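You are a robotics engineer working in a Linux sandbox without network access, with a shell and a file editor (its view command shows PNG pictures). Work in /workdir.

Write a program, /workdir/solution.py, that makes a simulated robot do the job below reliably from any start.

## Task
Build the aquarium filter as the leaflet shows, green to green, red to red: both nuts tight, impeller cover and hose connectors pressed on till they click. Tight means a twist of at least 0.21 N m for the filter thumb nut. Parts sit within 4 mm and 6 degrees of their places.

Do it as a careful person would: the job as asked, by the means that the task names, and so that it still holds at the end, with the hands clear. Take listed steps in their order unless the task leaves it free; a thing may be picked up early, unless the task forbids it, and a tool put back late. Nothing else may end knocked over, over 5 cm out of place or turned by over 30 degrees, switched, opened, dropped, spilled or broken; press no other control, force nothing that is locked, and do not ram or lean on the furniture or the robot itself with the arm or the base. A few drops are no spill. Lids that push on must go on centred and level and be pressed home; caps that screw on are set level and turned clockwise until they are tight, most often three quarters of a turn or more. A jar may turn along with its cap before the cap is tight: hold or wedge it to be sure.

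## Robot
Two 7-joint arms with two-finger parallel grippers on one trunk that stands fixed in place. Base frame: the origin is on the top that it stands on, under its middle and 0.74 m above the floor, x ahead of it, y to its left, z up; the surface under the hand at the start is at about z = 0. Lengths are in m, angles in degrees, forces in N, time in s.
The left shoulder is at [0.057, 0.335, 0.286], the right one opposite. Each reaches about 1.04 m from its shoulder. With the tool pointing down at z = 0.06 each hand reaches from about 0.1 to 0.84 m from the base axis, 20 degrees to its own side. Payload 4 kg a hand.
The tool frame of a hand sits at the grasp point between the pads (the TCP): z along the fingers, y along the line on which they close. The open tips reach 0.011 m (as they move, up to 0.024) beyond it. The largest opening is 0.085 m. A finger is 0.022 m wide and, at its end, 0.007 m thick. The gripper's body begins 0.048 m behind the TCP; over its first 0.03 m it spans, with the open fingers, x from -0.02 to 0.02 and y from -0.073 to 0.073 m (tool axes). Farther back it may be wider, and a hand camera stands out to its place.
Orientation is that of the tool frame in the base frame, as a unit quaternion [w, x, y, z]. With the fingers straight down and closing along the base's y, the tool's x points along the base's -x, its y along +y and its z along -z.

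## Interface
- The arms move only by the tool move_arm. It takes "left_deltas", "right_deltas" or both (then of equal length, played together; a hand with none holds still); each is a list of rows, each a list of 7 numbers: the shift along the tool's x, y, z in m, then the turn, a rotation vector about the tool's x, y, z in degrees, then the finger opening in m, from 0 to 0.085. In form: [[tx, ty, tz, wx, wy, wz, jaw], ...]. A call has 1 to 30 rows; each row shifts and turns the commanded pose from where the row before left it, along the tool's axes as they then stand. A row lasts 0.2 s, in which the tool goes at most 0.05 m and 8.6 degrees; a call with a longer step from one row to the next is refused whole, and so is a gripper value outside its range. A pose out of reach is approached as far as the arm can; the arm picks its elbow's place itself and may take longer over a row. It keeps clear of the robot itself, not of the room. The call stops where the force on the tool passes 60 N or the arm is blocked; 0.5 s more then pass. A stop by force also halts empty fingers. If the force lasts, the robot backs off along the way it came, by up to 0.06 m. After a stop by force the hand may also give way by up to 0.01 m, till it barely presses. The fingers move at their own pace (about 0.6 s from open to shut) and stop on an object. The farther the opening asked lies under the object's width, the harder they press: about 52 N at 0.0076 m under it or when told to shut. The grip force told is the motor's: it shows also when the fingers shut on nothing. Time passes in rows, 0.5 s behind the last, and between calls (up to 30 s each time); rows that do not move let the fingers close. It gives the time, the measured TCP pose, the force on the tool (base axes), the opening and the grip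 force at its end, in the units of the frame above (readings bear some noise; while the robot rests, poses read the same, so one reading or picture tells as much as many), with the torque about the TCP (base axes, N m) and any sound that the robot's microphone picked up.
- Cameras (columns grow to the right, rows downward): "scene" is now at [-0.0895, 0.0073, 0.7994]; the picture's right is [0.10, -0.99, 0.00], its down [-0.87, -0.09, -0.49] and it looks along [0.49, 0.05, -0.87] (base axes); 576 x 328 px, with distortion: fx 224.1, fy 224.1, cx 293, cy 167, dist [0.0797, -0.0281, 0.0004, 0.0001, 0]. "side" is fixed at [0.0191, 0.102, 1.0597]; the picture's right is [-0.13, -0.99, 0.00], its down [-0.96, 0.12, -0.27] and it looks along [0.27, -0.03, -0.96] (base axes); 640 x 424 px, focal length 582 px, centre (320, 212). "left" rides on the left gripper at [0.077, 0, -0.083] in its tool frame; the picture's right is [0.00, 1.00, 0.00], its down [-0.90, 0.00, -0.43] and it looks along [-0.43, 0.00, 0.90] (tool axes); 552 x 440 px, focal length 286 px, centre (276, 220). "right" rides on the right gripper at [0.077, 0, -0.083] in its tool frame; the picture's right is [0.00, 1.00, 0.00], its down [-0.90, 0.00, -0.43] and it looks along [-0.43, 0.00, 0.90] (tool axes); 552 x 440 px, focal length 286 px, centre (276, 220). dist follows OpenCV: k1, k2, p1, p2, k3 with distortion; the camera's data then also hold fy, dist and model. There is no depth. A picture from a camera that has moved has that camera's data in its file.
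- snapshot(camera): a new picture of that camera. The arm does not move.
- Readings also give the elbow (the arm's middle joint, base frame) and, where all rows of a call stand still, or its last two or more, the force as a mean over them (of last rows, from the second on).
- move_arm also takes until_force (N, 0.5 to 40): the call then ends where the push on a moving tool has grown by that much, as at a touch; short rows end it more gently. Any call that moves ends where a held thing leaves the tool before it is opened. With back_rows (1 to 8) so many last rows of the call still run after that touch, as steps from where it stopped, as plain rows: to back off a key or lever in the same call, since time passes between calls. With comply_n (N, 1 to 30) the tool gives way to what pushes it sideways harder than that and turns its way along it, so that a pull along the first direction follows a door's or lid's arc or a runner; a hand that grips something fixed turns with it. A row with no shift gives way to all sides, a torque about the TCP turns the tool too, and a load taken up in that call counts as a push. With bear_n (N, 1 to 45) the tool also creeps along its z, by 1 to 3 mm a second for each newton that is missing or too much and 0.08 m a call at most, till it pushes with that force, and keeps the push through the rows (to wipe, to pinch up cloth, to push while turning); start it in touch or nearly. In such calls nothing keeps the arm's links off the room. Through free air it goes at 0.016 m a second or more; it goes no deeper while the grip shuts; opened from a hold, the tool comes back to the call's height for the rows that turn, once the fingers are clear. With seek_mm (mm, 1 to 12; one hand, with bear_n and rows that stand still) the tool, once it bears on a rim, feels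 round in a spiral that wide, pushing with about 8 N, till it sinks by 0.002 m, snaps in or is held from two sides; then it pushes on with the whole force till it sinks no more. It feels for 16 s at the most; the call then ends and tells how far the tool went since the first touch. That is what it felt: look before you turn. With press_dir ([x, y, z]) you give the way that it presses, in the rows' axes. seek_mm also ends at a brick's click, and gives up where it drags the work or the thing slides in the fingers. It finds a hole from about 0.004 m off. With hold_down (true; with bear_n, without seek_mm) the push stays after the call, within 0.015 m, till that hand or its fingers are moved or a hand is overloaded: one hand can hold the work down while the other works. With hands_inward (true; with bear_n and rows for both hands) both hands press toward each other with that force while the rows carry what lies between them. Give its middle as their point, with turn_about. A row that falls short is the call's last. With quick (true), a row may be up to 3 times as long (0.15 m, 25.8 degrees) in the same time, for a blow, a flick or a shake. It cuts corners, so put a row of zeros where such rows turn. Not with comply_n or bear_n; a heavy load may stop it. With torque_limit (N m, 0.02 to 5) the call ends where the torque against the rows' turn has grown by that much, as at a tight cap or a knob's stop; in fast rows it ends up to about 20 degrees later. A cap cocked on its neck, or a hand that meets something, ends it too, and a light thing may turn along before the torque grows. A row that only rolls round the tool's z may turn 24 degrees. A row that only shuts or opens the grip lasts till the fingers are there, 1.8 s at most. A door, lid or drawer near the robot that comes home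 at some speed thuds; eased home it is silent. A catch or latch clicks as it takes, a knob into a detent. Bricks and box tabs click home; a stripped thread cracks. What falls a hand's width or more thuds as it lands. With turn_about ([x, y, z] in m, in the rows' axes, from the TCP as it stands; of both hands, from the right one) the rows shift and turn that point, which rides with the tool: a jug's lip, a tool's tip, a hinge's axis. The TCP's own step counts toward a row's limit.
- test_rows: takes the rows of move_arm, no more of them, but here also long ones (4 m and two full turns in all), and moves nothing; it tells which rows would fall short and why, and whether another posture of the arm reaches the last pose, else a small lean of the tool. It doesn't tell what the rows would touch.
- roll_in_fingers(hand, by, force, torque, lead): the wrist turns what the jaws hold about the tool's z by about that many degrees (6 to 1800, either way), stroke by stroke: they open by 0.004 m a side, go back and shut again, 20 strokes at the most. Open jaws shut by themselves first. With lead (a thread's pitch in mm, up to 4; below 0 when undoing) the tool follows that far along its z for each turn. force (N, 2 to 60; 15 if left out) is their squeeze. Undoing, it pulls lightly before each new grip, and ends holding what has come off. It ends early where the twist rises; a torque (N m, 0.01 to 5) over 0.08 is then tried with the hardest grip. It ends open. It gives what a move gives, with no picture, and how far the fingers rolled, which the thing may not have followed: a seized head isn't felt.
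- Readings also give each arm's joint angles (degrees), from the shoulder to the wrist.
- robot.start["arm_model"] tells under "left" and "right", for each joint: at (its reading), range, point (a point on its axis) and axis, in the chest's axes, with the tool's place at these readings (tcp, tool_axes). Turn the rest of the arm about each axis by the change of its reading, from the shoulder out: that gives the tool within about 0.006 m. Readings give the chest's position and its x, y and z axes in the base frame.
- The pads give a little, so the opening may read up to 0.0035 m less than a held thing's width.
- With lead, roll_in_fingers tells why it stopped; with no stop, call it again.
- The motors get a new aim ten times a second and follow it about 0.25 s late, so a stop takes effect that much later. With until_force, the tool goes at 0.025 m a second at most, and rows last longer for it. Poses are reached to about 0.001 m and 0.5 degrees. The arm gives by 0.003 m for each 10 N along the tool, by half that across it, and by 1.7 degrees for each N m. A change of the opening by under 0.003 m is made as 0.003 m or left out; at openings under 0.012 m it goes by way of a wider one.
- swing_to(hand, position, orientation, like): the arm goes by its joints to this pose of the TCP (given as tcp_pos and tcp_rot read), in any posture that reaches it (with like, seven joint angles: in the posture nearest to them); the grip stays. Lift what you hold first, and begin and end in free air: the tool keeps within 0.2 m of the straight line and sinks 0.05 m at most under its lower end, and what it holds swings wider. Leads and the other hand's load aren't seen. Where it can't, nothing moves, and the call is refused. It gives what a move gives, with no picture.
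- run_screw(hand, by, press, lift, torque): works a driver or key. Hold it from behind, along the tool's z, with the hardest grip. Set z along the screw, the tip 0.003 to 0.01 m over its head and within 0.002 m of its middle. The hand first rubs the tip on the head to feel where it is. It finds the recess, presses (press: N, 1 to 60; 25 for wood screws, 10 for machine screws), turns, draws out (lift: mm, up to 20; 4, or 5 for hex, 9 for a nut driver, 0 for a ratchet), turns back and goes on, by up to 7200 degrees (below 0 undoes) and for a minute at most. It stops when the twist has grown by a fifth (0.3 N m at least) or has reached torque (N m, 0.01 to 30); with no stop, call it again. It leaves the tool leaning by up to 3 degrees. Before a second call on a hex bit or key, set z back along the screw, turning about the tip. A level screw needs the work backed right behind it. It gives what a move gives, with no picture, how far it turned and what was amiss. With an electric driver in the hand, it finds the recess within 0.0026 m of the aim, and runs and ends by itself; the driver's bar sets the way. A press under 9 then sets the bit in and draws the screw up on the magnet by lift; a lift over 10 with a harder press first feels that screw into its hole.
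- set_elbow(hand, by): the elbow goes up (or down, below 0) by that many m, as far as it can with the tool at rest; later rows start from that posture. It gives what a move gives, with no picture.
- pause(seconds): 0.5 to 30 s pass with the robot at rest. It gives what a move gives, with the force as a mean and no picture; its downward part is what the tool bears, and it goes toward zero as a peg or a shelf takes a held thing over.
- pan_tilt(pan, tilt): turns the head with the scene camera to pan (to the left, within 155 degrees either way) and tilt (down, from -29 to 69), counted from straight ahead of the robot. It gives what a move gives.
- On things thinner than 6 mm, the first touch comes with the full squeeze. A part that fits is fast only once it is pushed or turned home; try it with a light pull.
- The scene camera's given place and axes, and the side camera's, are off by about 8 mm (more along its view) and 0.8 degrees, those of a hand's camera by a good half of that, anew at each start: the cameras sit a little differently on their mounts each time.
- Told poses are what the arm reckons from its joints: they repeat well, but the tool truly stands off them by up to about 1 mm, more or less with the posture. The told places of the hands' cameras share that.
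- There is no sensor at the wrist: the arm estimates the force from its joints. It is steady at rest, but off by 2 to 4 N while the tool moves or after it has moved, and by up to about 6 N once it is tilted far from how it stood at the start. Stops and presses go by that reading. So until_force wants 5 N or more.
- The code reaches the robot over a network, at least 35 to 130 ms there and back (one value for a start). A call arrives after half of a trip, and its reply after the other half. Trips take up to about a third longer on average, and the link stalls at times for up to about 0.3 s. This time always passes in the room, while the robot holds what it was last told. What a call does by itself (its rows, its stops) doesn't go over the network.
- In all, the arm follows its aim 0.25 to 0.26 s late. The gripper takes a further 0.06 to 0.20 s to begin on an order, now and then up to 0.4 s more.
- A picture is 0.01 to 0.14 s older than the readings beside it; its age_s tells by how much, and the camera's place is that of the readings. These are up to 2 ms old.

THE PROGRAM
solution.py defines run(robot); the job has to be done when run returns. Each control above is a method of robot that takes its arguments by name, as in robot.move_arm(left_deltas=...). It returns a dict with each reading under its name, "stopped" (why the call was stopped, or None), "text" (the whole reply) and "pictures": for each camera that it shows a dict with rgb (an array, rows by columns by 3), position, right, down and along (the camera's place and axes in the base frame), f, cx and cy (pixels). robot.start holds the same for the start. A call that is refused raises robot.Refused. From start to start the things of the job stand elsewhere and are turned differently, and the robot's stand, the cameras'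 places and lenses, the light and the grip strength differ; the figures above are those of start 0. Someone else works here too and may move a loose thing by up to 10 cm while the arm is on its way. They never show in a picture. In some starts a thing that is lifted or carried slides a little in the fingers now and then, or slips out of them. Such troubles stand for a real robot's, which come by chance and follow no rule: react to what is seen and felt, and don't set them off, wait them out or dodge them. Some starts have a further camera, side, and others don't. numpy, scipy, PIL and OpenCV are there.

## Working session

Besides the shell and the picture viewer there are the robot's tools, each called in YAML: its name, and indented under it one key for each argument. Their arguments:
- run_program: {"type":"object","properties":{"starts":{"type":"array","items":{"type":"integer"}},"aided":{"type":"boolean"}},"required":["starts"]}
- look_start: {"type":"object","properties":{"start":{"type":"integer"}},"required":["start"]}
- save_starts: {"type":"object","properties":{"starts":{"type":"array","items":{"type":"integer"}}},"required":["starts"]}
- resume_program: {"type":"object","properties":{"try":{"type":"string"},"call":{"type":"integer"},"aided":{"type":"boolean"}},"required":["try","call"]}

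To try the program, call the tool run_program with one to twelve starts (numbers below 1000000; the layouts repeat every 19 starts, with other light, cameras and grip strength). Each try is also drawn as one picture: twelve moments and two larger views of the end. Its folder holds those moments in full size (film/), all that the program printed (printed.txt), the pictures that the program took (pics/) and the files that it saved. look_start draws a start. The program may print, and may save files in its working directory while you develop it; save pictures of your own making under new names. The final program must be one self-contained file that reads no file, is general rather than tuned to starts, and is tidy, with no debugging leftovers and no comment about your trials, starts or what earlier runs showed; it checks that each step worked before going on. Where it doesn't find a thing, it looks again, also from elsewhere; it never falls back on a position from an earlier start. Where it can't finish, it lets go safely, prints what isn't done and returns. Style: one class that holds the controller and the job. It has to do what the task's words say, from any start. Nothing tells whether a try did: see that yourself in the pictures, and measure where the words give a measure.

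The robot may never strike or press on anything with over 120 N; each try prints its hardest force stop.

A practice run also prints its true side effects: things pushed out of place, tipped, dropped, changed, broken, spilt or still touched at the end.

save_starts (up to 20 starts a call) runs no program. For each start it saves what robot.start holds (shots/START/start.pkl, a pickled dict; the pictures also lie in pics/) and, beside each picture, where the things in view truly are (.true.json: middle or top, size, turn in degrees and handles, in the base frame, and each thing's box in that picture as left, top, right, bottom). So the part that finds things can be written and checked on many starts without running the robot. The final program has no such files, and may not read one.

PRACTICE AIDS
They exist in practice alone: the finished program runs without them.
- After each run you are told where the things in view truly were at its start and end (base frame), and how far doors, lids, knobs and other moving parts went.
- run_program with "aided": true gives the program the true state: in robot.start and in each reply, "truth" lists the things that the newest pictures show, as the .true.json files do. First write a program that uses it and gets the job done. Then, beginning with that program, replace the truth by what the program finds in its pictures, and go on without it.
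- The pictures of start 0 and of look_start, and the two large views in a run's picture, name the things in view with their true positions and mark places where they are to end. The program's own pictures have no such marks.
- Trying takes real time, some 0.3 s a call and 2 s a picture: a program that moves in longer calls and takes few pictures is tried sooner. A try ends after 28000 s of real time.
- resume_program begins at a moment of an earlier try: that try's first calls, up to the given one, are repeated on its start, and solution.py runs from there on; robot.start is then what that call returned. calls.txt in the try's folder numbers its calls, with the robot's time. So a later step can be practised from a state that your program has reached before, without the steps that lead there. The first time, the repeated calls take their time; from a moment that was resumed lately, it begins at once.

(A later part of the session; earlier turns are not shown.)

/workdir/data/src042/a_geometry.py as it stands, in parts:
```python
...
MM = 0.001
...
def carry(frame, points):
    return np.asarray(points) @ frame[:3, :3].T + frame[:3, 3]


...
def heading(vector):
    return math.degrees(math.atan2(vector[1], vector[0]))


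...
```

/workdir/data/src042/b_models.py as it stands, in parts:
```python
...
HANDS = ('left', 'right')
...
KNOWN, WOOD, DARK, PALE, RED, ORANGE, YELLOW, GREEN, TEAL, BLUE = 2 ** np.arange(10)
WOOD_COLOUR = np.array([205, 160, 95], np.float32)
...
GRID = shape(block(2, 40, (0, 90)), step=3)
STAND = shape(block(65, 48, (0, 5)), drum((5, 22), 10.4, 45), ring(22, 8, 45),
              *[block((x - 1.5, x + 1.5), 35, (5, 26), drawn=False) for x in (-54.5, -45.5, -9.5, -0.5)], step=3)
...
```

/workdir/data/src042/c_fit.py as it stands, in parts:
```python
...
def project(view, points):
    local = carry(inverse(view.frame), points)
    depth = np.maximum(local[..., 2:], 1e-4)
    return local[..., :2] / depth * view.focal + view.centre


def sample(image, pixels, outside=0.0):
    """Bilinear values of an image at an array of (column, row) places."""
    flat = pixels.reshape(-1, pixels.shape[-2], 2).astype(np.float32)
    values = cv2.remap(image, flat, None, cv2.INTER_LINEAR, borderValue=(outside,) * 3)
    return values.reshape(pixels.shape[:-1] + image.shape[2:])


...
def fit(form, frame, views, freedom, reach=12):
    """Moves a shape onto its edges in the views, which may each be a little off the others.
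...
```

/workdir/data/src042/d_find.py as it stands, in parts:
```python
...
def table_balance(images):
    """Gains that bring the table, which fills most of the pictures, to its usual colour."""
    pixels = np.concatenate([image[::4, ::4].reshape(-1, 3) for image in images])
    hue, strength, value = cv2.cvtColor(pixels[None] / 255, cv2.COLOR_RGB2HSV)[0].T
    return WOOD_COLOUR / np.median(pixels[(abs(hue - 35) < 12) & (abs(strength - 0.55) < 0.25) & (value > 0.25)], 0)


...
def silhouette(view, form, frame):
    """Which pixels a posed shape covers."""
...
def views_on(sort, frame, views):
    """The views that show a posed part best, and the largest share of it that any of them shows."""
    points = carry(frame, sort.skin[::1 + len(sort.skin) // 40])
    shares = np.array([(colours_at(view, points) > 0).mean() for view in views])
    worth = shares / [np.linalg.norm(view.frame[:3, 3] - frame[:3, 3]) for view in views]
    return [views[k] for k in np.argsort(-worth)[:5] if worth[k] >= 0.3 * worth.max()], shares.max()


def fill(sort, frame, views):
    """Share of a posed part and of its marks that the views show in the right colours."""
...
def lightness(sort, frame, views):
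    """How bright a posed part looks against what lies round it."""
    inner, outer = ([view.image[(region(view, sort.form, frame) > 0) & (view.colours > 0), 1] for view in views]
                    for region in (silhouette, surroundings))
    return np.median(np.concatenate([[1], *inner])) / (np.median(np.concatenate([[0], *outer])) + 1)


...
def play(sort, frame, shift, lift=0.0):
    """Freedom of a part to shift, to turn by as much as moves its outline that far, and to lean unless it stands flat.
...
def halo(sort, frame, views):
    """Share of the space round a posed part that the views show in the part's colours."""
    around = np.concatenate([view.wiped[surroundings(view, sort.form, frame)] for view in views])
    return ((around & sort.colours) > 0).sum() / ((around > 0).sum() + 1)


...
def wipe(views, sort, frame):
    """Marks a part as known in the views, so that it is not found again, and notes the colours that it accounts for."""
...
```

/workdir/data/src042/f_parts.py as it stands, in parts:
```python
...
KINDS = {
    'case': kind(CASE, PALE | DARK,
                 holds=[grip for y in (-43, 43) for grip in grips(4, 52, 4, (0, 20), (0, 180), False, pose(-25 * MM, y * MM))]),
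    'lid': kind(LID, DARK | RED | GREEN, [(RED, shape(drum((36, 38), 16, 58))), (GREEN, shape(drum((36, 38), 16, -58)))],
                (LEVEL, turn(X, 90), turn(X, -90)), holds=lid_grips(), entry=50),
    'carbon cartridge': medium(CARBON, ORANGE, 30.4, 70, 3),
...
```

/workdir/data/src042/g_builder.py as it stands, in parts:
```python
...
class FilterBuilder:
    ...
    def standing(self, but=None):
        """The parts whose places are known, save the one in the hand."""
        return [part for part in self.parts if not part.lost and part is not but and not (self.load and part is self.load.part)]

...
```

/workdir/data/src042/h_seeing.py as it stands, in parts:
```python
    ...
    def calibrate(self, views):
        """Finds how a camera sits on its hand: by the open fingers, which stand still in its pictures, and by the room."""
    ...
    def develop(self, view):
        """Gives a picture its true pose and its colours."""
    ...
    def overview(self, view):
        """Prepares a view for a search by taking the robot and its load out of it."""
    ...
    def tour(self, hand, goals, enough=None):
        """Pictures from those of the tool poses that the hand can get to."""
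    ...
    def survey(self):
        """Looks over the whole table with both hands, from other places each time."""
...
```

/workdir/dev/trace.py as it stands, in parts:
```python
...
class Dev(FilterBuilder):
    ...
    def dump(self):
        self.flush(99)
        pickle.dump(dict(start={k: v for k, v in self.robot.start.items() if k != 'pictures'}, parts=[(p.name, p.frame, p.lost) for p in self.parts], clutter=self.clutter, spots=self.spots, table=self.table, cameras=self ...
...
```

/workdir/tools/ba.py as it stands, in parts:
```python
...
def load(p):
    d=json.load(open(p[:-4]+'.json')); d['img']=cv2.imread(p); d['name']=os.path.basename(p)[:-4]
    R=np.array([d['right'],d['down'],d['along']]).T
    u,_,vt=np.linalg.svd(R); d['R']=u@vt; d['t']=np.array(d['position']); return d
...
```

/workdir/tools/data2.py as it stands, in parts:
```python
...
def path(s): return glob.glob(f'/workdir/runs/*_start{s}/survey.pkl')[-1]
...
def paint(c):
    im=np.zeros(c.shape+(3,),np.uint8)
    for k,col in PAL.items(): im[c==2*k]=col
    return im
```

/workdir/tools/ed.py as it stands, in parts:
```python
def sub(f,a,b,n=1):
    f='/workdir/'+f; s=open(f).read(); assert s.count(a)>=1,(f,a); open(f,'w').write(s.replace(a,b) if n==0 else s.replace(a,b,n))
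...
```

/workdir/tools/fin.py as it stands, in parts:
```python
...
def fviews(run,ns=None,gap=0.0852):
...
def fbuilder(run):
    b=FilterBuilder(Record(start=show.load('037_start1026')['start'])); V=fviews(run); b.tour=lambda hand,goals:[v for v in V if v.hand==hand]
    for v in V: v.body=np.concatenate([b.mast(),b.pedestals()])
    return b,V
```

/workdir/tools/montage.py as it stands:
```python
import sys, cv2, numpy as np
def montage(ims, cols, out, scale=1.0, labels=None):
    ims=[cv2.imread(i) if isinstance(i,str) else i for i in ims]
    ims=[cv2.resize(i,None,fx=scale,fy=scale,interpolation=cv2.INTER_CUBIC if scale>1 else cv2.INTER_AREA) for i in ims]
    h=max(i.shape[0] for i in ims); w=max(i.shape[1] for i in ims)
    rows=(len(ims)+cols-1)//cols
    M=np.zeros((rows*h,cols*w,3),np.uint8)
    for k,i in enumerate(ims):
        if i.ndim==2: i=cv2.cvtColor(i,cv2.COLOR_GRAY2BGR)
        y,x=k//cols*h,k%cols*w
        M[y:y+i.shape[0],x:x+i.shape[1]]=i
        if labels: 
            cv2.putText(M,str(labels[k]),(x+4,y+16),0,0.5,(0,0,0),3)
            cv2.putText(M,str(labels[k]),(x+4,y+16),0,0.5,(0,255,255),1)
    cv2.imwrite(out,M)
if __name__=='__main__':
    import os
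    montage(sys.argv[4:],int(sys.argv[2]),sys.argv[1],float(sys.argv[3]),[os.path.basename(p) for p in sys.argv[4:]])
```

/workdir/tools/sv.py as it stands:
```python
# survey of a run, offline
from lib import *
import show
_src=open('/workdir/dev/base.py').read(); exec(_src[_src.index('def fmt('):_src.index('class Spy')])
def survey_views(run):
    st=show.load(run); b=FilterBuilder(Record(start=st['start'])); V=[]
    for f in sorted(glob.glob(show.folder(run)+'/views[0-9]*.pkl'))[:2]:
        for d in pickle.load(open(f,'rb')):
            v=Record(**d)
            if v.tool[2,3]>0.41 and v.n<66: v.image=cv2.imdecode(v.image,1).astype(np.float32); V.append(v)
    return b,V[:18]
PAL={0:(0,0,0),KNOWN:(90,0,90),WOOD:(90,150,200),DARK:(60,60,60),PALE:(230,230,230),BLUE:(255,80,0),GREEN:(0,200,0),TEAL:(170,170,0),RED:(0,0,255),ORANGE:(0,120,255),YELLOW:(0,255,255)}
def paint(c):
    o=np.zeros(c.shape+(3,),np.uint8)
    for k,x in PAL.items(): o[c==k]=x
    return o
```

```bash
cd /workdir; cat tools/fin.py; cat tools/pics.py; ls runs/042_start1035/pics | wc -l; ls runs/042_start1035/pics | head -50 | tr '\n' ' '
```

```text
# views from the pics of a final-build run
from sv import *
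def fviews(run,ns=None,gap=0.0852):
    V=[]
    for f in sorted(glob.glob(f'/workdir/runs/{run}/pics/*_[lr]*t.png'),key=lambda f:int(os.path.basename(f).split('_')[0])):
        n,h=os.path.basename(f)[:-4].split('_'); n=int(n)
        if n==0 or ns is not None and n not in ns: continue
        j=json.load(open(f[:-3]+'json')); told=pose(*j['position'],Rotation.from_matrix(np.transpose([j['right'],j['down'],j['along']])).as_matrix())
        V.append(Record(n=n,hand=h,image=cv2.imread(f)[...,::-1].astype(np.float32),told=told,focal=j['f'],centre=np.array([j['cx'],j['cy']])-.5,tool=told@inverse(MOUNT),gap=gap,body=np.zeros((1,4)),notes=[]))
        if ns is None and len(V)==18: break
    return V
def fbuilder(run):
    b=FilterBuilder(Record(start=show.load('037_start1026')['start'])); V=fviews(run); b.tour=lambda hand,goals:[v for v in V if v.hand==hand]
    for v in V: v.body=np.concatenate([b.mast(),b.pedestals()])
    return b,V
import sys,glob,cv2,numpy as np
run,cols,scale=sys.argv[1],int(sys.argv[2]),float(sys.argv[3])
ims=[]
for n in sys.argv[4:]:
    f=glob.glob(f'/workdir/runs/{run}/pics/{int(n):03d}_*.png')[0]
    im=cv2.resize(cv2.imread(f),None,fx=scale,fy=scale,interpolation=cv2.INTER_AREA); cv2.putText(im,n,(4,16),0,0.6,(0,0,255),2); ims.append(im)
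while len(ims)%cols: ims.append(0*ims[0])
cv2.imwrite('/workdir/view/a.png',np.vstack([np.hstack(ims[i:i+cols]) for i in range(0,len(ims),cols)]))
534
000_left.json 000_left.png 000_right.json 000_right.png 000_scene.json 000_scene.png 000_side.json 000_side.png 008_right.json 008_right.png 012_right.json 012_right.png 016_right.json 016_right.png 020_right.json 020_right.png 023_right.json 023_right.png 027_right.json 027_right.png 031_right.json 031_right.png 035_right.json 035_right.png 039_right.json 039_right.png 044_left.json 044_left.png 048_left.json 048_left.png 052_left.json 052_left.png 056_left.json 056_left.png 059_left.json 059_left.png 063_left.json 063_left.png 066_left.json 066_left.png 070_left.json 070_left.png 074_left.json 074_left.png 079_left.json 079_left.png 082_left.json 082_left.png 089_left.json 089_left.png 
```

```bash
cd /workdir && python3 tools/pics.py 042_start1035 3 0.9 052 056 059 063 066 070 && cat tools/sv.py | head -40; cat tools/lib.py | head -40
```

```text
# survey of a run, offline
from lib import *
import show
_src=open('/workdir/dev/base.py').read(); exec(_src[_src.index('def fmt('):_src.index('class Spy')])
def survey_views(run):
    st=show.load(run); b=FilterBuilder(Record(start=st['start'])); V=[]
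    for f in sorted(glob.glob(show.folder(run)+'/views[0-9]*.pkl'))[:2]:
        for d in pickle.load(open(f,'rb')):
            v=Record(**d)
            if v.tool[2,3]>0.41 and v.n<66: v.image=cv2.imdecode(v.image,1).astype(np.float32); V.append(v)
    return b,V[:18]
PAL={0:(0,0,0),KNOWN:(90,0,90),WOOD:(90,150,200),DARK:(60,60,60),PALE:(230,230,230),BLUE:(255,80,0),GREEN:(0,200,0),TEAL:(170,170,0),RED:(0,0,255),ORANGE:(0,120,255),YELLOW:(0,255,255)}
def paint(c):
    o=np.zeros(c.shape+(3,),np.uint8)
    for k,x in PAL.items(): o[c==k]=x
    return o
import glob,os,sys,pickle,json
sys.path.insert(0,'/workdir/tools')
from montage import montage
SRC=''.join(open(f).read() for f in sorted(glob.glob('/workdir/src/[a-y]_*.py')))
if open('/workdir/tools/core.py').read()!=SRC: open('/workdir/tools/core.%d'%os.getpid(),'w').write(SRC); os.rename('/workdir/tools/core.%d'%os.getpid(),'/workdir/tools/core.py')
from core import *
import core
def draw(view,items,scale=2,crop=None,gain=1.3,hiders=True):
    im=np.clip(view.image[...,::-1],0,255)/255.; im=(255*im**(1/gain)).astype(np.uint8)
    pts=[]
    for form,frame in items:
        p=probe(form,frame,view,view.hiders if hiders else [],2)
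        if p is not None: pts.append((p.pixels,(p.weight*(np.abs(p.offset)<0.8)).max(1)))
    x0,y0,x1,y1=0,0,im.shape[1],im.shape[0]
    if crop and pts:
        a=np.concatenate([p for p,_ in pts]); c=(a.min(0)+a.max(0))/2; h=max(a.max(0)-a.min(0))/2+12
        x0,y0=c-h; scale=crop/(2*h); size=(crop,crop)
    else: size=(int(x1*scale),int(y1*scale))
    im=cv2.warpAffine(im,np.array([[scale,0,-x0*scale],[0,scale,-y0*scale]]),size,flags=cv2.INTER_CUBIC)
    for p,w in pts:
        for q,k in zip(p,w): cv2.circle(im,tuple(np.rint((q-[x0,y0])*scale*16).astype(int)),16,(0,255,0) if k>0.4 else (255,0,255),-1,cv2.LINE_AA,4)
    return im
```

View /workdir/view/a.png

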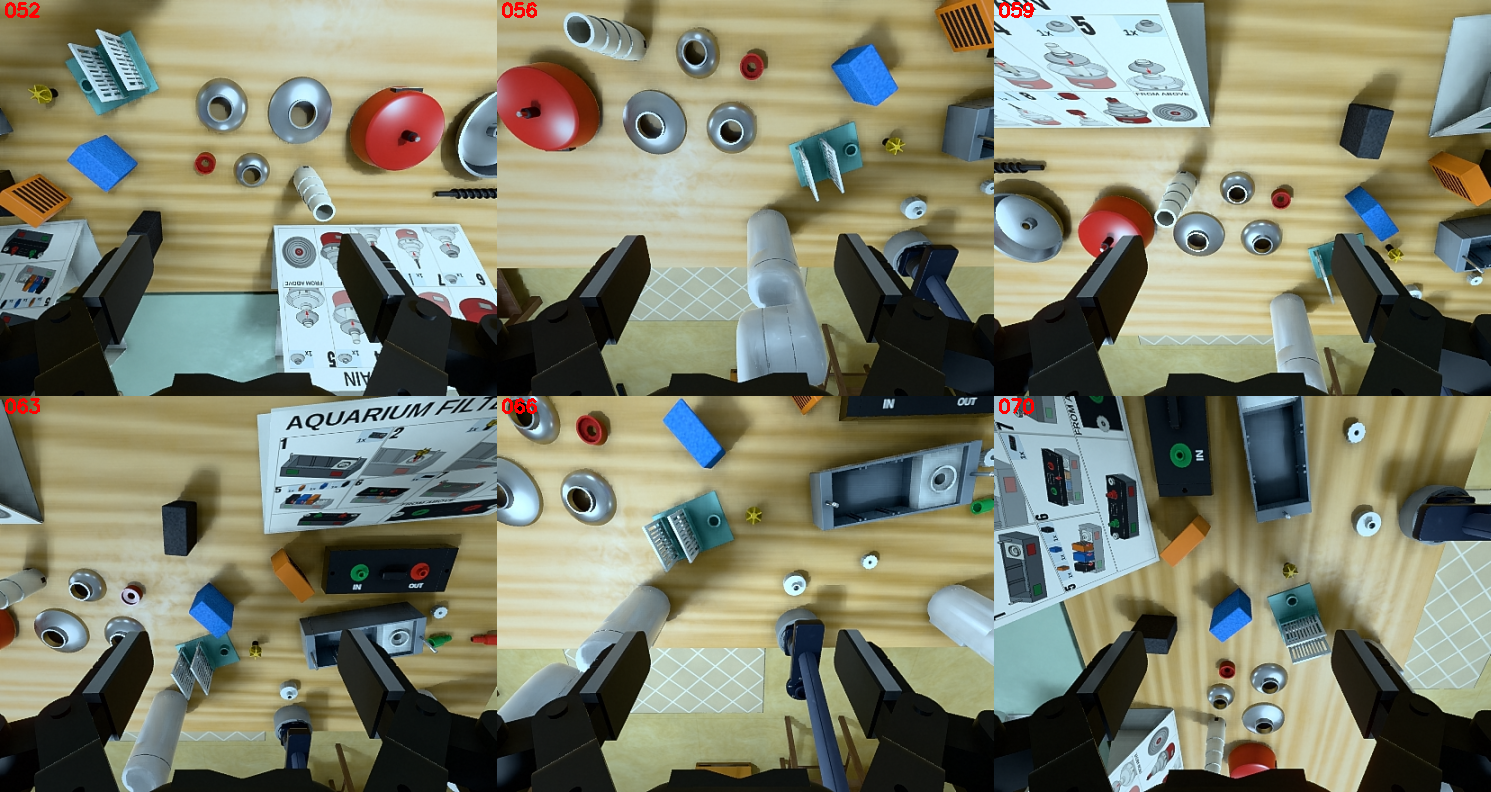

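```bash
cd /workdir && export OMP_NUM_THREADS=1 && cat > tools/t.py <<'EOF'
from fin import *
b,V=fbuilder('042_start1035')
om=core.match
def m(sort,frame,views,freedom,reach=12):
    f=om(sort,frame,views,freedom,reach)
    if sort.form in (GRID,STAND) if False else (sort.form is GRID or sort.form is STAND):
        p=carry(f.frame,sort.middle)
        if np.linalg.norm(p[:2]-(0.22,0.24))<0.08: print('grid' if sort.form is GRID else 'stand',np.round(p*1000),round(heading(f.frame[:3,0])),'score %.2f fill %.2f count %d'%(f.score,f.fill,f.count),f.there,'halo %.2f'%halo(sort,f.frame,views_on(sort,f.frame,views)[0]))
    return f
core.match=m
b.survey()
for p in b.parts: print(p.name,p.lost,None if p.frame is None else np.round(carry(p.frame,p.sort.middle)*1000))
print({h:c.balance for h,c in b.cameras.items()})
ims=[]
for v in V:
    if v.n in (52,56,66,70):
        c=project(v,np.array([[0.22,0.235,0.04]]))[0].astype(int)
        x0,y0=max(0,c[0]-70),max(0,c[1]-70)
        ims.append(np.vstack([cv2.resize(a[y0:y0+140,x0:x0+140],None,fx=2.5,fy=2.5,interpolation=cv2.INTER_NEAREST) for a in (np.uint8(np.clip(v.image*b.cameras['left'].balance,0,255))[...,::-1],paint(v.colours))]))
cv2.imwrite('/workdir/view/a.png',np.hstack(ims))
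EOF
cd tools && time python3 t.py
```

```text
stand [226. 218.  13.] -69 score 0.75 fill 0.40 count 690 True halo 0.72
stand [226. 218.  13.] -69 score 0.76 fill 0.40 count 690 True halo 0.72
stand [226. 218.  13.] 111 score 0.74 fill 0.39 count 679 True halo 0.72
stand [226. 218.  13.] 111 score 0.74 fill 0.39 count 679 True halo 0.72
stand [253. 220.  13.] -105 score 0.40 fill 0.42 count 700 False halo 0.76
stand [252. 221.  13.] -104 score 0.40 fill 0.41 count 689 False halo 0.76
stand [243. 233.  13.] 77 score 0.38 fill 0.43 count 665 False halo 0.84
stand [245. 233.  13.] 80 score 0.38 fill 0.43 count 679 False halo 0.87
case False [ 299. -120.   60.]
lid False [ 445. -154.   28.]
carbon cartridge False [445.  37.  45.]
blue foam False [369. 191.  44.]
black foam False [534. 237.  44.]
stand True None
grid True None
grid True None
cover False [112.  17.  17.]
nut False [ 344. -297.    8.]
nut False [ 161. -128.    8.]
impeller False [253. 104.  21.]
red connector False [ 269. -425.   11.]
green connector False [ 268. -325.   11.]
{'right': array([1.1714286, 1.1034483, 1.0106384], dtype=float32), 'left': array([1.722689 , 1.6      , 1.7924528], dtype=float32)}
real	0m49.434s
user	0m49.614s
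sys	0m0.873s
```

View /workdir/view/a.png

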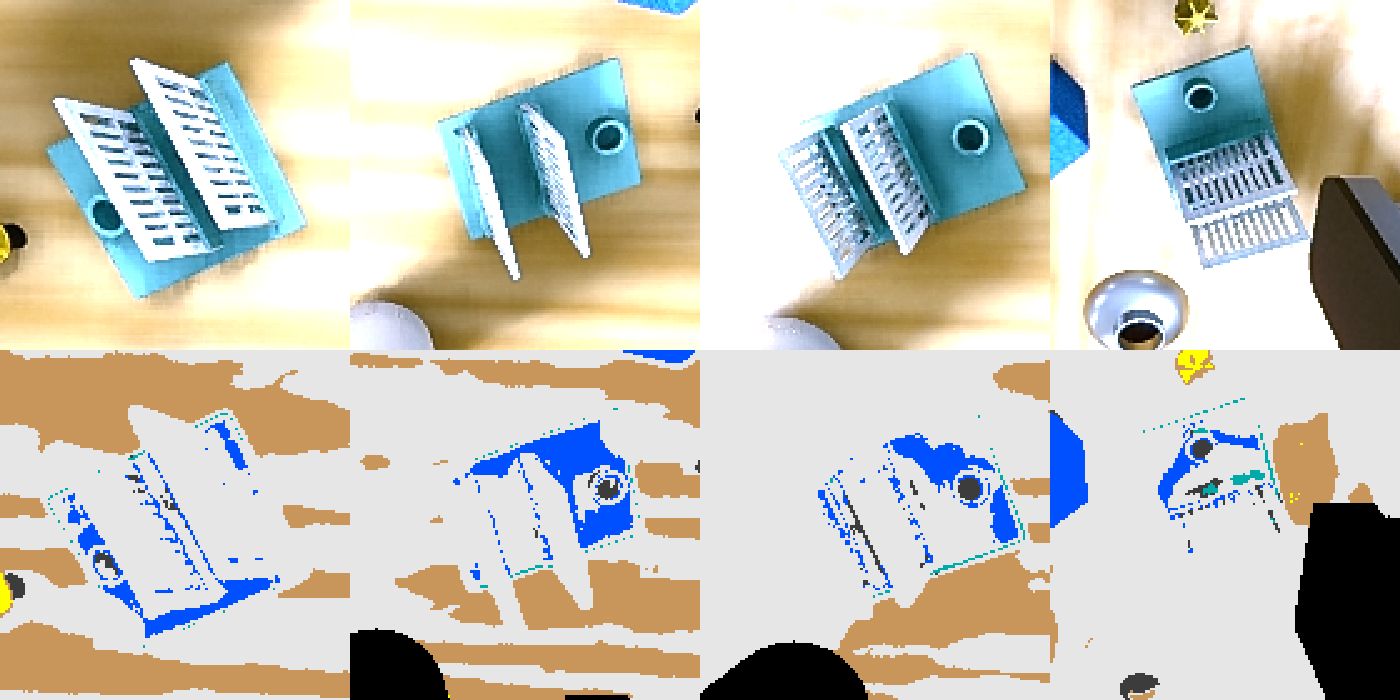

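```bash
cd /workdir && export OMP_NUM_THREADS=1 && cat > tools/bal0.py <<'EOF'
# collects subsampled survey pixels of all runs
from fin import *
out={}
for d in sorted(glob.glob('/workdir/runs/0*_start*')):
    run=os.path.basename(d); s=int(run.split('start')[1])
    if int(run[:3])<12 or any(k[1]==s for k in out): continue
    try: V=fviews(run)
    except Exception as e: continue
    for h in HANDS:
        W=[v for v in V if v.hand==h and v.told[2,3]>0.48]
        if len(W)>=8: out[run,s,h]=np.uint8([v.image[::4,::4] for v in W]),np.array([v.told for v in W]),W[0].focal,W[0].centre
pickle.dump(out,open('/workdir/data/bal.pkl','wb')); print(len(out))
EOF
cd tools && python3 bal0.py && cat > t.py <<'EOF'
from lib import *
D=pickle.load(open('/workdir/data/bal.pkl','rb'))
def step(p,g):
    hue,s,v=cv2.cvtColor(np.float32(p*g)[None]/255,cv2.COLOR_RGB2HSV)[0].T
    m=(abs(hue-35)<12)&(abs(s-.55)<.25)&(v>.25)
    return WOOD_COLOUR/np.median(p[m],0),m.mean()
rows=[]
for k,(ims,told,f,c) in D.items():
    p=np.float32(ims.reshape(-1,3))
    g0,share=step(p,1)
    # geometric table area
    yy,xx=np.mgrid[0:440:4,0:552:4]; rays=np.stack([(xx-c[0])/f,(yy-c[1])/f,np.ones_like(xx,float)],-1)
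    m=[]
    for t in told:
        r=rays@t[:3,:3].T; q=t[:3,3]+r*(-t[2,3]/r[...,2:])
        m.append((q[...,0]>0.1)&(q[...,0]<0.5)&(abs(q[...,1])<0.45))
    m=np.ravel(m)&(p.max(1)>64)
    g1=WOOD_COLOUR/np.median(p[m],0)
    g2=g1
    for _ in range(3): g2,sh2=step(p,g2)
    g3=WOOD_COLOUR/np.median(p[(p[:,0]>1.2*p[:,2])&(p[:,0]>64)],0)
    g4=step(p,g3)[0]
    hsv=cv2.cvtColor(np.float32(WOOD_COLOUR/g1)[None,None]/255,cv2.COLOR_RGB2HSV)[0,0]
    rows.append((np.abs(np.log(g2/g0)).max(),k,share,sh2,g0,g1,g2,g4,hsv))
rows.sort(key=lambda r:-r[0]); np.set_printoptions(precision=2,suppress=True)
for r in rows[:22]: print(r[1][0],r[1][2][0],'%.2f %.2f'%r[2:4],'old',r[4],'geo',r[5],'geo+it',r[6],'warm+1',r[7],'hsv',r[8])
print(np.quantile([r[0] for r in rows],(.25,.5,.75,.9)))
print(np.quantile([r[8] for r in rows],(0,.05,.25,.5,.75,.95,1),axis=0))
print('geo/geo+it',np.quantile([r[5]/r[6] for r in rows],(0,.05,.5,.95,1),axis=0))
print('warm/geo+it',np.quantile([r[7]/r[6] for r in rows],(0,.05,.5,.95,1),axis=0))
EOF
python3 t.py
```

```text
230
042_start1035 l 0.02 0.55 old [1.72 1.6  1.79] geo [1.35 1.11 0.87] geo+it [1.18 0.94 0.75] warm+1 [1.18 0.95 0.76] hsv [48.84  0.28  0.6 ]
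029_start142 r 0.25 0.62 old [1.16 1.1  0.9 ] geo [1.09 1.01 0.71] geo+it [1.13 1.01 0.76] warm+1 [1.13 1.01 0.77] hsv [28.36  0.29  0.74]
034_start190 l 0.33 0.54 old [1.26 1.14 0.98] geo [1.47 1.28 1.  ] geo+it [1.18 1.03 0.83] warm+1 [1.18 1.03 0.83] hsv [40.91  0.32  0.55]
032_start177 l 0.31 0.54 old [1.06 0.95 0.86] geo [1.23 1.07 0.86] geo+it [1.   0.86 0.73] warm+1 [1.   0.87 0.74] hsv [42.86  0.34  0.65]
030_start168 l 0.39 0.58 old [1.04 0.96 0.83] geo [1.21 1.07 0.89] geo+it [1.   0.88 0.73] warm+1 [1.   0.88 0.74] hsv [40.    0.37  0.67]
042_start1041 r 0.41 0.61 old [1.12 1.05 0.94] geo [1.18 1.1  0.94] geo+it [1.25 1.13 1.01] warm+1 [1.25 1.13 1.01] hsv [37.5   0.42  0.68]
033_start1013 l 0.41 0.57 old [1.02 0.94 0.8 ] geo [1.19 1.07 0.85] geo+it [0.97 0.88 0.72] warm+1 [0.97 0.88 0.72] hsv [37.    0.35  0.67]
031_start161 l 0.42 0.56 old [1.11 1.03 0.9 ] geo [1.26 1.16 0.94] geo+it [1.08 0.97 0.81] warm+1 [1.08 0.97 0.81] hsv [35.81  0.38  0.64]
036_start1019 l 0.45 0.57 old [1.05 0.98 0.86] geo [1.26 1.15 0.93] geo+it [1.01 0.92 0.78] warm+1 [1.01 0.93 0.79] hsv [36.39  0.37  0.64]
022_start104 r 0.48 0.59 old [1.21 1.14 1.2 ] geo [1.23 1.17 1.14] geo+it [1.29 1.21 1.32] warm+1 [1.29 1.21 1.32] hsv [38.57  0.5   0.65]
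030_start165 l 0.39 0.57 old [1.05 0.97 0.83] geo [1.17 1.07 0.84] geo+it [1.02 0.92 0.76] warm+1 [1.02 0.92 0.77] hsv [35.81  0.35  0.69]
030_start152 r 0.42 0.64 old [1.24 1.13 1.03] geo [1.23 1.14 1.  ] geo+it [1.35 1.23 1.13] warm+1 [1.35 1.23 1.13] hsv [38.03  0.43  0.65]
036_start1022 l 0.40 0.53 old [1.04 0.96 0.81] geo [1.27 1.14 0.87] geo+it [1.   0.91 0.74] warm+1 [1.   0.91 0.74] hsv [35.77  0.32  0.63]
042_start1038 l 0.44 0.57 old [0.99 0.91 0.81] geo [1.13 1.04 0.86] geo+it [0.94 0.86 0.74] warm+1 [0.94 0.86 0.74] hsv [37.18  0.39  0.71]
033_start1015 l 0.41 0.54 old [1.13 1.05 0.95] geo [1.35 1.23 1.03] geo+it [1.12 1.01 0.87] warm+1 [1.12 1.01 0.87] hsv [38.    0.39  0.6 ]
022_start125 l 0.41 0.51 old [1.06 0.98 0.83] geo [1.24 1.14 0.9 ] geo+it [1.01 0.92 0.77] warm+1 [1.02 0.93 0.77] hsv [35.    0.36  0.65]
030_start155 r 0.23 0.64 old [1.26 1.11 1.  ] geo [1.27 1.09 0.9 ] geo+it [1.31 1.09 0.92] warm+1 [1.31 1.09 0.92] hsv [44.21  0.35  0.64]
034_start176 l 0.33 0.50 old [1.11 1.01 0.85] geo [1.36 1.17 0.9 ] geo+it [1.09 0.96 0.79] warm+1 [1.09 0.96 0.79] hsv [41.33  0.3   0.59]
022_start100 r 0.45 0.55 old [1.39 1.31 1.25] geo [1.32 1.26 1.12] geo+it [1.5  1.39 1.34] warm+1 [1.51 1.39 1.34] hsv [36.    0.45  0.61]
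042_start1033 l 0.37 0.54 old [1.01 0.92 0.82] geo [1.18 1.07 0.88] geo+it [1.01 0.9  0.76] warm+1 [1.01 0.9  0.77] hsv [37.85  0.38  0.68]
027_start120 l 0.46 0.55 old [0.96 0.9  0.79] geo [1.14 1.05 0.84] geo+it [0.93 0.86 0.74] warm+1 [0.93 0.87 0.74] hsv [35.82  0.37  0.71]
033_start1016 l 0.40 0.56 old [1.13 1.04 0.89] geo [1.29 1.19 0.93] geo+it [1.13 1.01 0.83] warm+1 [1.13 1.01 0.83] hsv [34.74  0.36  0.62]
[0.01 0.03 0.04 0.07]
[[28.36  0.28  0.53]
 [32.55  0.35  0.57]
 [34.29  0.41  0.63]
 [35.53  0.44  0.67]
 [36.86  0.47  0.72]
 [40.    0.51  0.79]
 [48.84  0.54  0.96]]
geo/geo+it [[0.88 0.9  0.84]
 [0.91 0.94 0.88]
 [1.08 1.08 1.06]
 [1.24 1.23 1.2 ]
 [1.28 1.26 1.26]]
warm/geo+it [[0.99 0.99 0.99]
 [1.   1.   1.  ]
 [1.   1.   1.  ]
 [1.01 1.01 1.01]
 [1.01 1.02 1.02]]
```

```bash
cd /workdir && cat tools/det2.py tools/truth.py | head -60; ls shots | head -30 | tr '\n' ' '; ls shots/3 shots/3/pics; python3 - <<'EOF'
import json
print(json.dumps(json.load(open('/workdir/shots/3/pics/000_scene.true.json')))[:700])
EOF
```

```text
# survey detection scores on all recorded surveys: true part's score, and the best wrong one
from sv import *
import time, re
def load_any(key):
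    if key.startswith('010'):
        d=pickle.load(open(glob.glob(f'/workdir/runs/{key}/survey.pkl')[-1],'rb')); b=FilterBuilder(Record(start=d['start'])); V=[]
        for e in d['views']:
            v=Record(**e); v.image=cv2.imdecode(v.image,1).astype(np.float32)
            v.body=np.concatenate([b.mast(),b.pedestals()]+[beads(forward(b.chains[h],v.joints[h])[1][1:6],0.05) for h in HANDS]); V.append(v)
        return b,V
    return survey_views(key)

_src=open('/workdir/dev/base.py').read(); exec(_src[_src.index('TRUE = {'):_src.index('class Spy')])
def truths(V):
    T=[]
    for v in V:
        for t in v.truth or []:
            if t['name'] in TRUE and not any(u['name']==t['name'] and np.linalg.norm(np.subtract(u['centre'],t['centre']))<0.01 for u in T): T.append(t)
    return T
if __name__=='__main__':
  for key in sys.argv[1:]:
    b,V=load_any(key); b.tour=lambda hand,goals:[v for v in V if v.hand==hand]; out=[]; _hunt=core.hunt
    def spy(sort,views,*a):
        f=_hunt(sort,views,*a); out.append((sort,f)); return f
    core.hunt=spy; t0=time.process_time(); b.survey(); core.hunt=_hunt; T=truths(V); txt=''
    for p,(s,f) in zip(b.parts,out):
        if not f: txt+=' %s:LOST'%p.name[:5]; continue
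        c=carry(f.frame,s.middle if p.name not in('case','stand') else [0,0,0.06 if p.name=='case' else 0.013]); e=min([np.linalg.norm(c-t['centre'])/MM for t in T if TRUE[t['name']]==p.name],default=-1)
        txt+=' %s %.2f/%.0f%s'%(p.name[:3],f.score,e,'!!!' if e>5 else '')
    print(key[4:],txt,'%.0fs'%(time.process_time()-t0),flush=True)
import json,glob
def truth(s):
    T={}
    for f in sorted(glob.glob(f'/workdir/shots/{s}/pics/*.true.json')):
        for t in json.load(open(f))['things']:
            T[(t['name'],tuple(t['centre']))]=t
    return sorted(T.values(),key=lambda t:t['name'])
if __name__=='__main__':
    import collections
    by=collections.defaultdict(list)
    for s in range(19):
        for t in truth(s): by[t['name']].append((s,t))
    for n,l in by.items():
        print(n,l[0][1]['size'],[k for k in l[0][1] if k not in('name','centre','size','yaw','tilt','foot_top_z','box')])
        print('  ','; '.join(f"{s}:({t['centre'][0]:.3f},{t['centre'][1]:.3f},{t['centre'][2]:.3f}) {t['yaw']:.0f}/{t['tilt']}" for s,t in l))
        print('   sizes',set(tuple(t['size']) for s,t in l))
0 1 10 11 12 13 14 15 16 17 18 2 3 4 5 6 7 8 9 shots/3:
pics
start.pkl

shots/3/pics:
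000_left.json
000_left.png
000_left.true.json
000_right.json
000_right.png
000_right.true.json
000_scene.json
000_scene.png
000_scene.true.json
000_side.json
000_side.png
000_side.true.json
{"time_s": 0.0, "things": [{"name": "filter case", "centre": [0.221, 0.061, 0.06], "size": [0.238, 0.09, 0.12], "yaw": -26.0, "tilt": 0, "foot_top_z": [0.0, 0.12], "box": [238, 149, 308, 236]}, {"name": "filter impeller", "centre": [0.485, 0.313, 0.022], "size": [0.029, 0.029, 0.043], "yaw": 89.0, "tilt": 0, "foot_top_z": [0.0, 0.043], "box": [206, 112, 215, 124]}, {"name": "filter grid", "centre": [0.221, 0.334, 0.05], "size": [0.004, 0.08, 0.09], "yaw": -84.0, "tilt": 2, "foot_top_z": [0.005, 0.095], "box": [174, 165, 189, 202]}, {"name": "filter grid", "centre": [0.226, 0.289, 0.05], "size": [0.004, 0.08, 0.09], "yaw": -84.0, "tilt": 2, "foot_top_z": [0.005, 0.095], "box": [192, 165, 204,
```

```bash
cd /workdir && export OMP_NUM_THREADS=1 && cat > tools/t.py <<'EOF'
import sys; sys.path.insert(0,'tools')
import ed
ed.sub('src/d_find.py','''    hue, strength, value = cv2.cvtColor(pixels[None] / 255, cv2.COLOR_RGB2HSV)[0].T
    return WOOD_COLOUR / np.median(pixels[(abs(hue - 35) < 12) & (abs(strength - 0.55) < 0.25) & (value > 0.25)], 0)
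''','''    gains = WOOD_COLOUR / np.median(pixels[pixels[:, 0] > np.maximum(1.1 * pixels[:, 2], 64)], 0)
    for _ in range(3):
        hue, strength, value = cv2.cvtColor(pixels[None] * gains / 255, cv2.COLOR_RGB2HSV)[0].T
        gains = WOOD_COLOUR / np.median(pixels[(abs(hue - 35) < 12) & (abs(strength - 0.55) < 0.25) & (value > 0.25)], 0)
    return gains
''')
EOF
python3 tools/t.py; cat > tools/bal1.py <<'EOF'
# per start: camera calibration and fitted part poses (reference poses from one survey per layout)
from fin import *
import time
cv2.setNumThreads(1)
D=pickle.load(open('/workdir/data/bal.pkl','rb')); runs=sorted({k[:2] for k in D if (k[0],k[1],'left') in D and (k[0],k[1],'right') in D},reverse=True); del D
for lay in range(int(sys.argv[1]),19,2):
    ref=None; out={}
    for run,s in [r for r in runs if r[1]%19==lay]:
        t0=time.time(); b,V=fbuilder(run); V=[v for v in V if v.told[2,3]>0.48]; b.tour=lambda hand,goals:[v for v in V if v.hand==hand]
        if ref is None:
            b.survey(); ref=[(p.name,p.frame) for p in b.parts]
            if any(p.lost for p in b.parts): print(run,'LOST',[p.name for p in b.parts if p.lost]); ref=None
        else:
            for h in HANDS: b.cameras[h]=b.calibrate(b.tour(h,0))
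        out[run]={h:vars(c) for h,c in b.cameras.items()}
        print(run,'%.0f'%(time.time()-t0),flush=True)
    pickle.dump((ref,out),open(f'/workdir/data/bal_{lay}.pkl','wb'))
EOF
cd tools; python3 -c "import lib"; (python3 bal1.py 0 > /tmp/b0.log 2>&1 &) ; (python3 bal1.py 1 > /tmp/b1.log 2>&1 &) ; sleep 150; cat /tmp/b0.log /tmp/b1.log
```

```text
036_start1026 44
034_start190 2
034_start171 2
033_start1007 1
030_start152 2
028_start133 2
041_start211 44
036_start1028 2
033_start1009 2
032_start192 2
031_start173 2
030_start154 2
041_start210 44
036_start1027 1
034_start172 2
033_start1008 2
030_start153 1
028_start134 2
022_start96 2
036_start1029 45
033_start1010 1
030_start155 1
028_start136 2
026_start117 2
```

```bash
cd /workdir/tools && export OMP_NUM_THREADS=1 && cat > bal2.py <<'EOF'
# margins of the true parts under balance variants
from fin import *
cv2.setNumThreads(1)
def step(p,g):
    hue,s,v=cv2.cvtColor(np.float32(p*g)[None]/255,cv2.COLOR_RGB2HSV)[0].T
    return WOOD_COLOUR/np.median(p[(abs(hue-35)<12)&(abs(s-.55)<.25)&(v>.25)],0)
def old(W): return step(np.concatenate([v.image[::4,::4].reshape(-1,3) for v in W]),1)
def new(W): return table_balance([v.image for v in W])
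def geo(W):
    pts=np.array([(x,y,0) for x in np.arange(.08,.55,.01) for y in np.arange(-.5,.5,.01)])
    p=np.concatenate([sample(v.image,project(v,pts)) for v in W]); return table_balance([np.repeat(np.repeat(p[None],4,0),4,1)])
res=[]
for lay in range(int(sys.argv[1]),19,2):
    ref,out=pickle.load(open(f'/workdir/data/bal_{lay}.pkl','rb'))
    if ref is None: continue
    for run,cams in out.items():
        b,V=fbuilder(run); V=[v for v in V if v.told[2,3]>0.48]; fits={}
        for fn in (new,old,geo):
            for h in HANDS: b.cameras[h]=Record(**{**cams[h],'balance':fn([v for v in V if v.hand==h])})
            W=[b.overview(b.develop(v)) for v in V]
            for k,(name,frame) in enumerate(ref):
                sort=KINDS[name]
                if k not in fits:
                    best=views_on(sort,frame,W)[0]; fits[k]=fit(sort.form,frame,best,play(sort,frame,.002),6),best
                f,best=fits[k]; fl,ha=fill(sort,f.frame,best),halo(sort,f.frame,best)
                res.append(dict(run=run,var=fn.__name__,name=name,score=f.score,fill=fl,halo=ha,count=f.count,light=lightness(sort,f.frame,best) if sort.colours==PALE else 9,worth=f.score+fl/2-ha/2-4/(f.count+1)))
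                wipe(W,sort,f.frame)
        pickle.dump(res,open(f'/workdir/data/balres{sys.argv[1]}.pkl','wb'))
EOF
sleep 380; cat /tmp/b0.log /tmp/b1.log | grep -c .; grep LOST /tmp/b?.log; pgrep -f bal1.py
```

```text
112
17309
```

```bash
cd /workdir/tools && export OMP_NUM_THREADS=1 && sleep 10; pgrep -f bal1.py; (python3 bal2.py 0 > /tmp/b0.log 2>&1 &) ; (python3 bal2.py 1 > /tmp/b1.log 2>&1 &) ; cat > bal3.py <<'EOF'
import pickle,numpy as np
R=pickle.load(open('/workdir/data/balres0.pkl','rb'))+pickle.load(open('/workdir/data/balres1.pkl','rb'))
print(len({r['run'] for r in R}),'runs')
vs=list(dict.fromkeys(r['var'] for r in R))
for n in dict.fromkeys(r['name'] for r in R):
    t=n[:8].ljust(9)
    for v in vs:
        q=[r for r in R if r['name']==n and r['var']==v]
        t+=' |%s w %.2f %.2f %.2f f %.2f %.2f h %.2f'%(v,*np.quantile([r['worth'] for r in q],(0,.05,.5)),*np.quantile([r['fill'] for r in q],(0,.05)),max(r['halo'] for r in q))
    print(t,'| s %.2f l %.2f'%(min(r['score'] for r in q),min(r['light'] for r in q)))
for r in sorted([r for r in R if r['var']==vs[0]],key=lambda r:r['worth'])[:10]: print({k:round(float(v),2) if not isinstance(v,str) else v for k,v in r.items()})
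EOF
sleep 240; cat /tmp/b?.log; python3 bal3.py
```

```text
115 runs
case      |new w 1.08 1.15 1.25 f 0.94 0.96 h 0.24 |old w 1.08 1.13 1.24 f 0.93 0.97 h 0.29 |geo w 1.07 1.14 1.23 f 0.92 0.96 h 0.27 | s 0.60 l 9.00
lid       |new w 1.02 1.13 1.26 f 0.81 0.86 h 0.08 |old w 1.02 1.13 1.26 f 0.81 0.86 h 0.07 |geo w 1.01 1.13 1.26 f 0.81 0.86 h 0.10 | s 0.59 l 9.00
carbon c  |new w 1.05 1.15 1.25 f 0.47 0.91 h 0.01 |old w 1.05 1.15 1.25 f 0.48 0.91 h 0.01 |geo w 1.02 1.13 1.24 f 0.41 0.85 h 0.01 | s 0.60 l 9.00
blue foa  |new w 1.22 1.26 1.33 f 0.79 0.97 h 0.00 |old w 1.22 1.26 1.33 f 0.80 0.98 h 0.02 |geo w 1.22 1.26 1.33 f 0.80 0.99 h 0.00 | s 0.75 l 9.00
black fo  |new w 1.07 1.15 1.31 f 0.88 0.99 h 0.17 |old w 1.07 1.15 1.31 f 0.71 0.99 h 0.18 |geo w 1.07 1.15 1.31 f 0.78 0.99 h 0.17 | s 0.59 l 9.00
stand     |new w 0.95 0.99 1.08 f 0.73 0.79 h 0.28 |old w 0.59 0.98 1.07 f 0.40 0.80 h 0.72 |geo w 0.94 0.98 1.07 f 0.79 0.83 h 0.37 | s 0.61 l 9.00
grid      |new w 1.16 1.24 1.33 f 0.83 0.91 h 0.06 |old w 1.16 1.22 1.32 f 0.79 0.89 h 0.31 |geo w 1.15 1.22 1.31 f 0.77 0.86 h 0.10 | s 0.69 l 9.00
cover     |new w 1.13 1.16 1.31 f 0.90 0.99 h 0.14 |old w 1.11 1.16 1.30 f 0.98 0.99 h 0.35 |geo w 1.12 1.14 1.30 f 0.96 0.99 h 0.24 | s 0.64 l 1.27
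nut       |new w 1.12 1.22 1.31 f 0.94 1.00 h 0.16 |old w 1.12 1.21 1.31 f 0.99 1.00 h 0.21 |geo w 1.11 1.21 1.31 f 0.99 1.00 h 0.18 | s 0.71 l 1.15
impeller  |new w 0.97 1.08 1.21 f 0.63 0.77 h 0.01 |old w 0.97 1.08 1.21 f 0.60 0.77 h 0.01 |geo w 0.96 1.07 1.20 f 0.61 0.77 h 0.01 | s 0.54 l 9.00
red conn  |new w 1.11 1.15 1.27 f 0.92 0.94 h 0.00 |old w 1.11 1.15 1.27 f 0.92 0.94 h 0.00 |geo w 1.11 1.14 1.26 f 0.90 0.93 h 0.00 | s 0.65 l 9.00
green co  |new w 1.02 1.11 1.24 f 0.89 0.92 h 0.00 |old w 1.02 1.11 1.25 f 0.90 0.92 h 0.00 |geo w 1.02 1.11 1.25 f 0.91 0.92 h 0.00 | s 0.55 l 9.00
{'run': '031_start182', 'var': 'new', 'name': 'stand', 'score': 0.61, 'fill': 0.85, 'halo': 0.17, 'count': 707.52, 'light': 9.0, 'worth': 0.95}
{'run': '028_start136', 'var': 'new', 'name': 'stand', 'score': 0.63, 'fill': 0.83, 'halo': 0.16, 'count': 686.28, 'light': 9.0, 'worth': 0.96}
{'run': '022_start100', 'var': 'new', 'name': 'stand', 'score': 0.71, 'fill': 0.75, 'halo': 0.21, 'count': 681.98, 'light': 9.0, 'worth': 0.97}
{'run': '028_start136', 'var': 'new', 'name': 'impeller', 'score': 0.54, 'fill': 0.9, 'halo': 0.0, 'count': 298.82, 'light': 9.0, 'worth': 0.97}
{'run': '036_start1029', 'var': 'new', 'name': 'stand', 'score': 0.69, 'fill': 0.73, 'halo': 0.15, 'count': 699.2, 'light': 9.0, 'worth': 0.98}
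{'run': '041_start201', 'var': 'new', 'name': 'stand', 'score': 0.71, 'fill': 0.84, 'halo': 0.28, 'count': 687.1, 'light': 9.0, 'worth': 0.98}
{'run': '041_start214', 'var': 'new', 'name': 'stand', 'score': 0.68, 'fill': 0.79, 'halo': 0.17, 'count': 695.85, 'light': 9.0, 'worth': 0.99}
{'run': '033_start1018', 'var': 'new', 'name': 'stand', 'score': 0.68, 'fill': 0.84, 'halo': 0.22, 'count': 678.23, 'light': 9.0, 'worth': 0.99}
{'run': '026_start112', 'var': 'new', 'name': 'stand', 'score': 0.7, 'fill': 0.76, 'halo': 0.18, 'count': 687.36, 'light': 9.0, 'worth': 0.99}
{'run': '022_start125', 'var': 'new', 'name': 'stand', 'score': 0.68, 'fill': 0.81, 'halo': 0.19, 'count': 704.91, 'light': 9.0, 'worth': 0.99}
```

```bash
cd /workdir/tools && export OMP_NUM_THREADS=1 && cat > t.py <<'EOF'
from fin import *
R=pickle.load(open('/workdir/data/balres0.pkl','rb'))+pickle.load(open('/workdir/data/balres1.pkl','rb'))
rows=[]
for name,cnt in (('carbon cartridge',3),('impeller',1)):
  low=sorted([r for r in R if r['var']=='new' and r['name']==name],key=lambda r:r['fill'])
  print(name,[(r['run'],round(r['fill'],2),round(r['score'],2)) for r in low[:6]])
  for r in low[:cnt]:
    run=r['run']; ref,out=pickle.load(open(f"/workdir/data/bal_{int(run.split('start')[1])%19}.pkl",'rb')); b,V=fbuilder(run)
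    for h in HANDS: b.cameras[h]=Record(**out[run][h])
    W=[b.overview(b.develop(v)) for v in V]; frame=dict(ref)[name]; sort=KINDS[name]; ims=[]
    for v in views_on(sort,frame,W)[0][:4]:
        c=project(v,carry(frame,sort.middle)[None])[0]; k=2 if cnt>1 else 4; M=np.array([[k,0,80-k*c[0]],[0,k,80-k*c[1]]])
        bal=v.image*b.cameras[v.hand].balance
        m=cv2.erode(silhouette(v,sort.form,frame),np.ones((3,3)))>0; hsv=cv2.cvtColor(bal/255,cv2.COLOR_RGB2HSV); bad=m&(v.colours&sort.colours==0)&(v.colours>0)
        if bad.sum()>20: print(run,v.hand,bad.sum(),m.sum(),np.round(np.median(hsv[bad],0),2),np.median(v.image[bad],0))
        ims+=[cv2.warpAffine(a,M,(160,160),flags=0) for a in (np.uint8(np.clip(bal,0,255))[...,::-1],paint(v.colours))]
    while len(ims)<8: ims.append(0*ims[0])
    rows.append(np.hstack(ims))
cv2.imwrite('/workdir/view/a.png',np.vstack(rows))
EOF
python3 t.py; cat > t2.py <<'EOF'
from fin import *
cv2.setNumThreads(1)
for run in sys.argv[1:]:
    ref,out=pickle.load(open(f"/workdir/data/bal_{int(run.split('start')[1])%19}.pkl",'rb')); b,V=fbuilder(run); b.survey()
    print(run,[(p.name,'LOST') for p in b.parts if p.lost],'worst mm %.1f'%max(min(np.linalg.norm(carry(p.frame,p.sort.middle)-carry(f,p.sort.middle)) for n,f in ref if n==p.name)/MM for p in b.standing()),len(b.clutter),len(b.spots),flush=True)
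EOF
(python3 t2.py 042_start1035 029_start142 034_start190 &  python3 t2.py 032_start177 030_start168 030_start155; wait)
```

```text
carbon cartridge [('032_start181', np.float64(0.47), np.float64(0.82)), ('031_start170', np.float64(0.83), np.float64(0.73)), ('026_start112', np.float64(0.88), np.float64(0.69)), ('022_start100', np.float64(0.89), np.float64(0.77)), ('036_start1027', np.float64(0.89), np.float64(0.77)), ('030_start169', np.float64(0.9), np.float64(0.82))]
032_start181 left 1448 1673 [30.16  0.59  0.85] [255. 184. 115.]
032_start181 left 1397 1972 [32.17  0.61  0.85] [255. 186. 110.]
032_start181 left 1945 3069 [27.25  0.56  0.85] [255. 181. 124.]
032_start181 left 524 2067 [26.34  0.64  0.85] [255. 167. 101.]
031_start170 right 55 2285 [26.65  0.63  0.75] [169. 120.  70.]
031_start170 left 1695 2374 [27.03  0.69  0.84] [255. 161.  88.]
031_start170 right 51 1716 [27.73  0.77  0.67] [151.  94.  37.]
031_start170 left 45 1095 [27.14  0.74  0.7 ] [213. 129.  62.]
026_start112 right 835 1867 [21.45  0.41  1.04] [255. 192. 160.]
026_start112 right 1624 4282 [19.05  0.44  1.04] [255. 183. 152.]
impeller [('022_start100', np.float64(0.63), np.float64(0.75)), ('036_start1022', np.float64(0.7), np.float64(0.78)), ('027_start119', np.float64(0.73), np.float64(0.69)), ('033_start1012', np.float64(0.74), np.float64(0.81)), ('036_start1029', np.float64(0.77), np.float64(0.74)), ('031_start167', np.float64(0.77), np.float64(0.76))]
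022_start100 left 25 149 [38.11  0.79  0.48] [128.  95.  32.]
022_start100 right 83 489 [36.11  1.    0.4 ] [69. 45.  0.]
022_start100 left 135 207 [38.13  0.7   0.44] [119.  97.  42.]
022_start100 right 102 169 [36.84  0.94  0.47] [80.5 56.5  5.5]
042_start1035 [] worst mm 0.0 14889 434
032_start177 [] worst mm 0.9 13626 408
029_start142 [] worst mm 2.5 15779 425
030_start168 [] worst mm 1.4 14287 394
034_start190 [] worst mm 1.3 13254 375
030_start155 [] worst mm 1.3 13189 404
```

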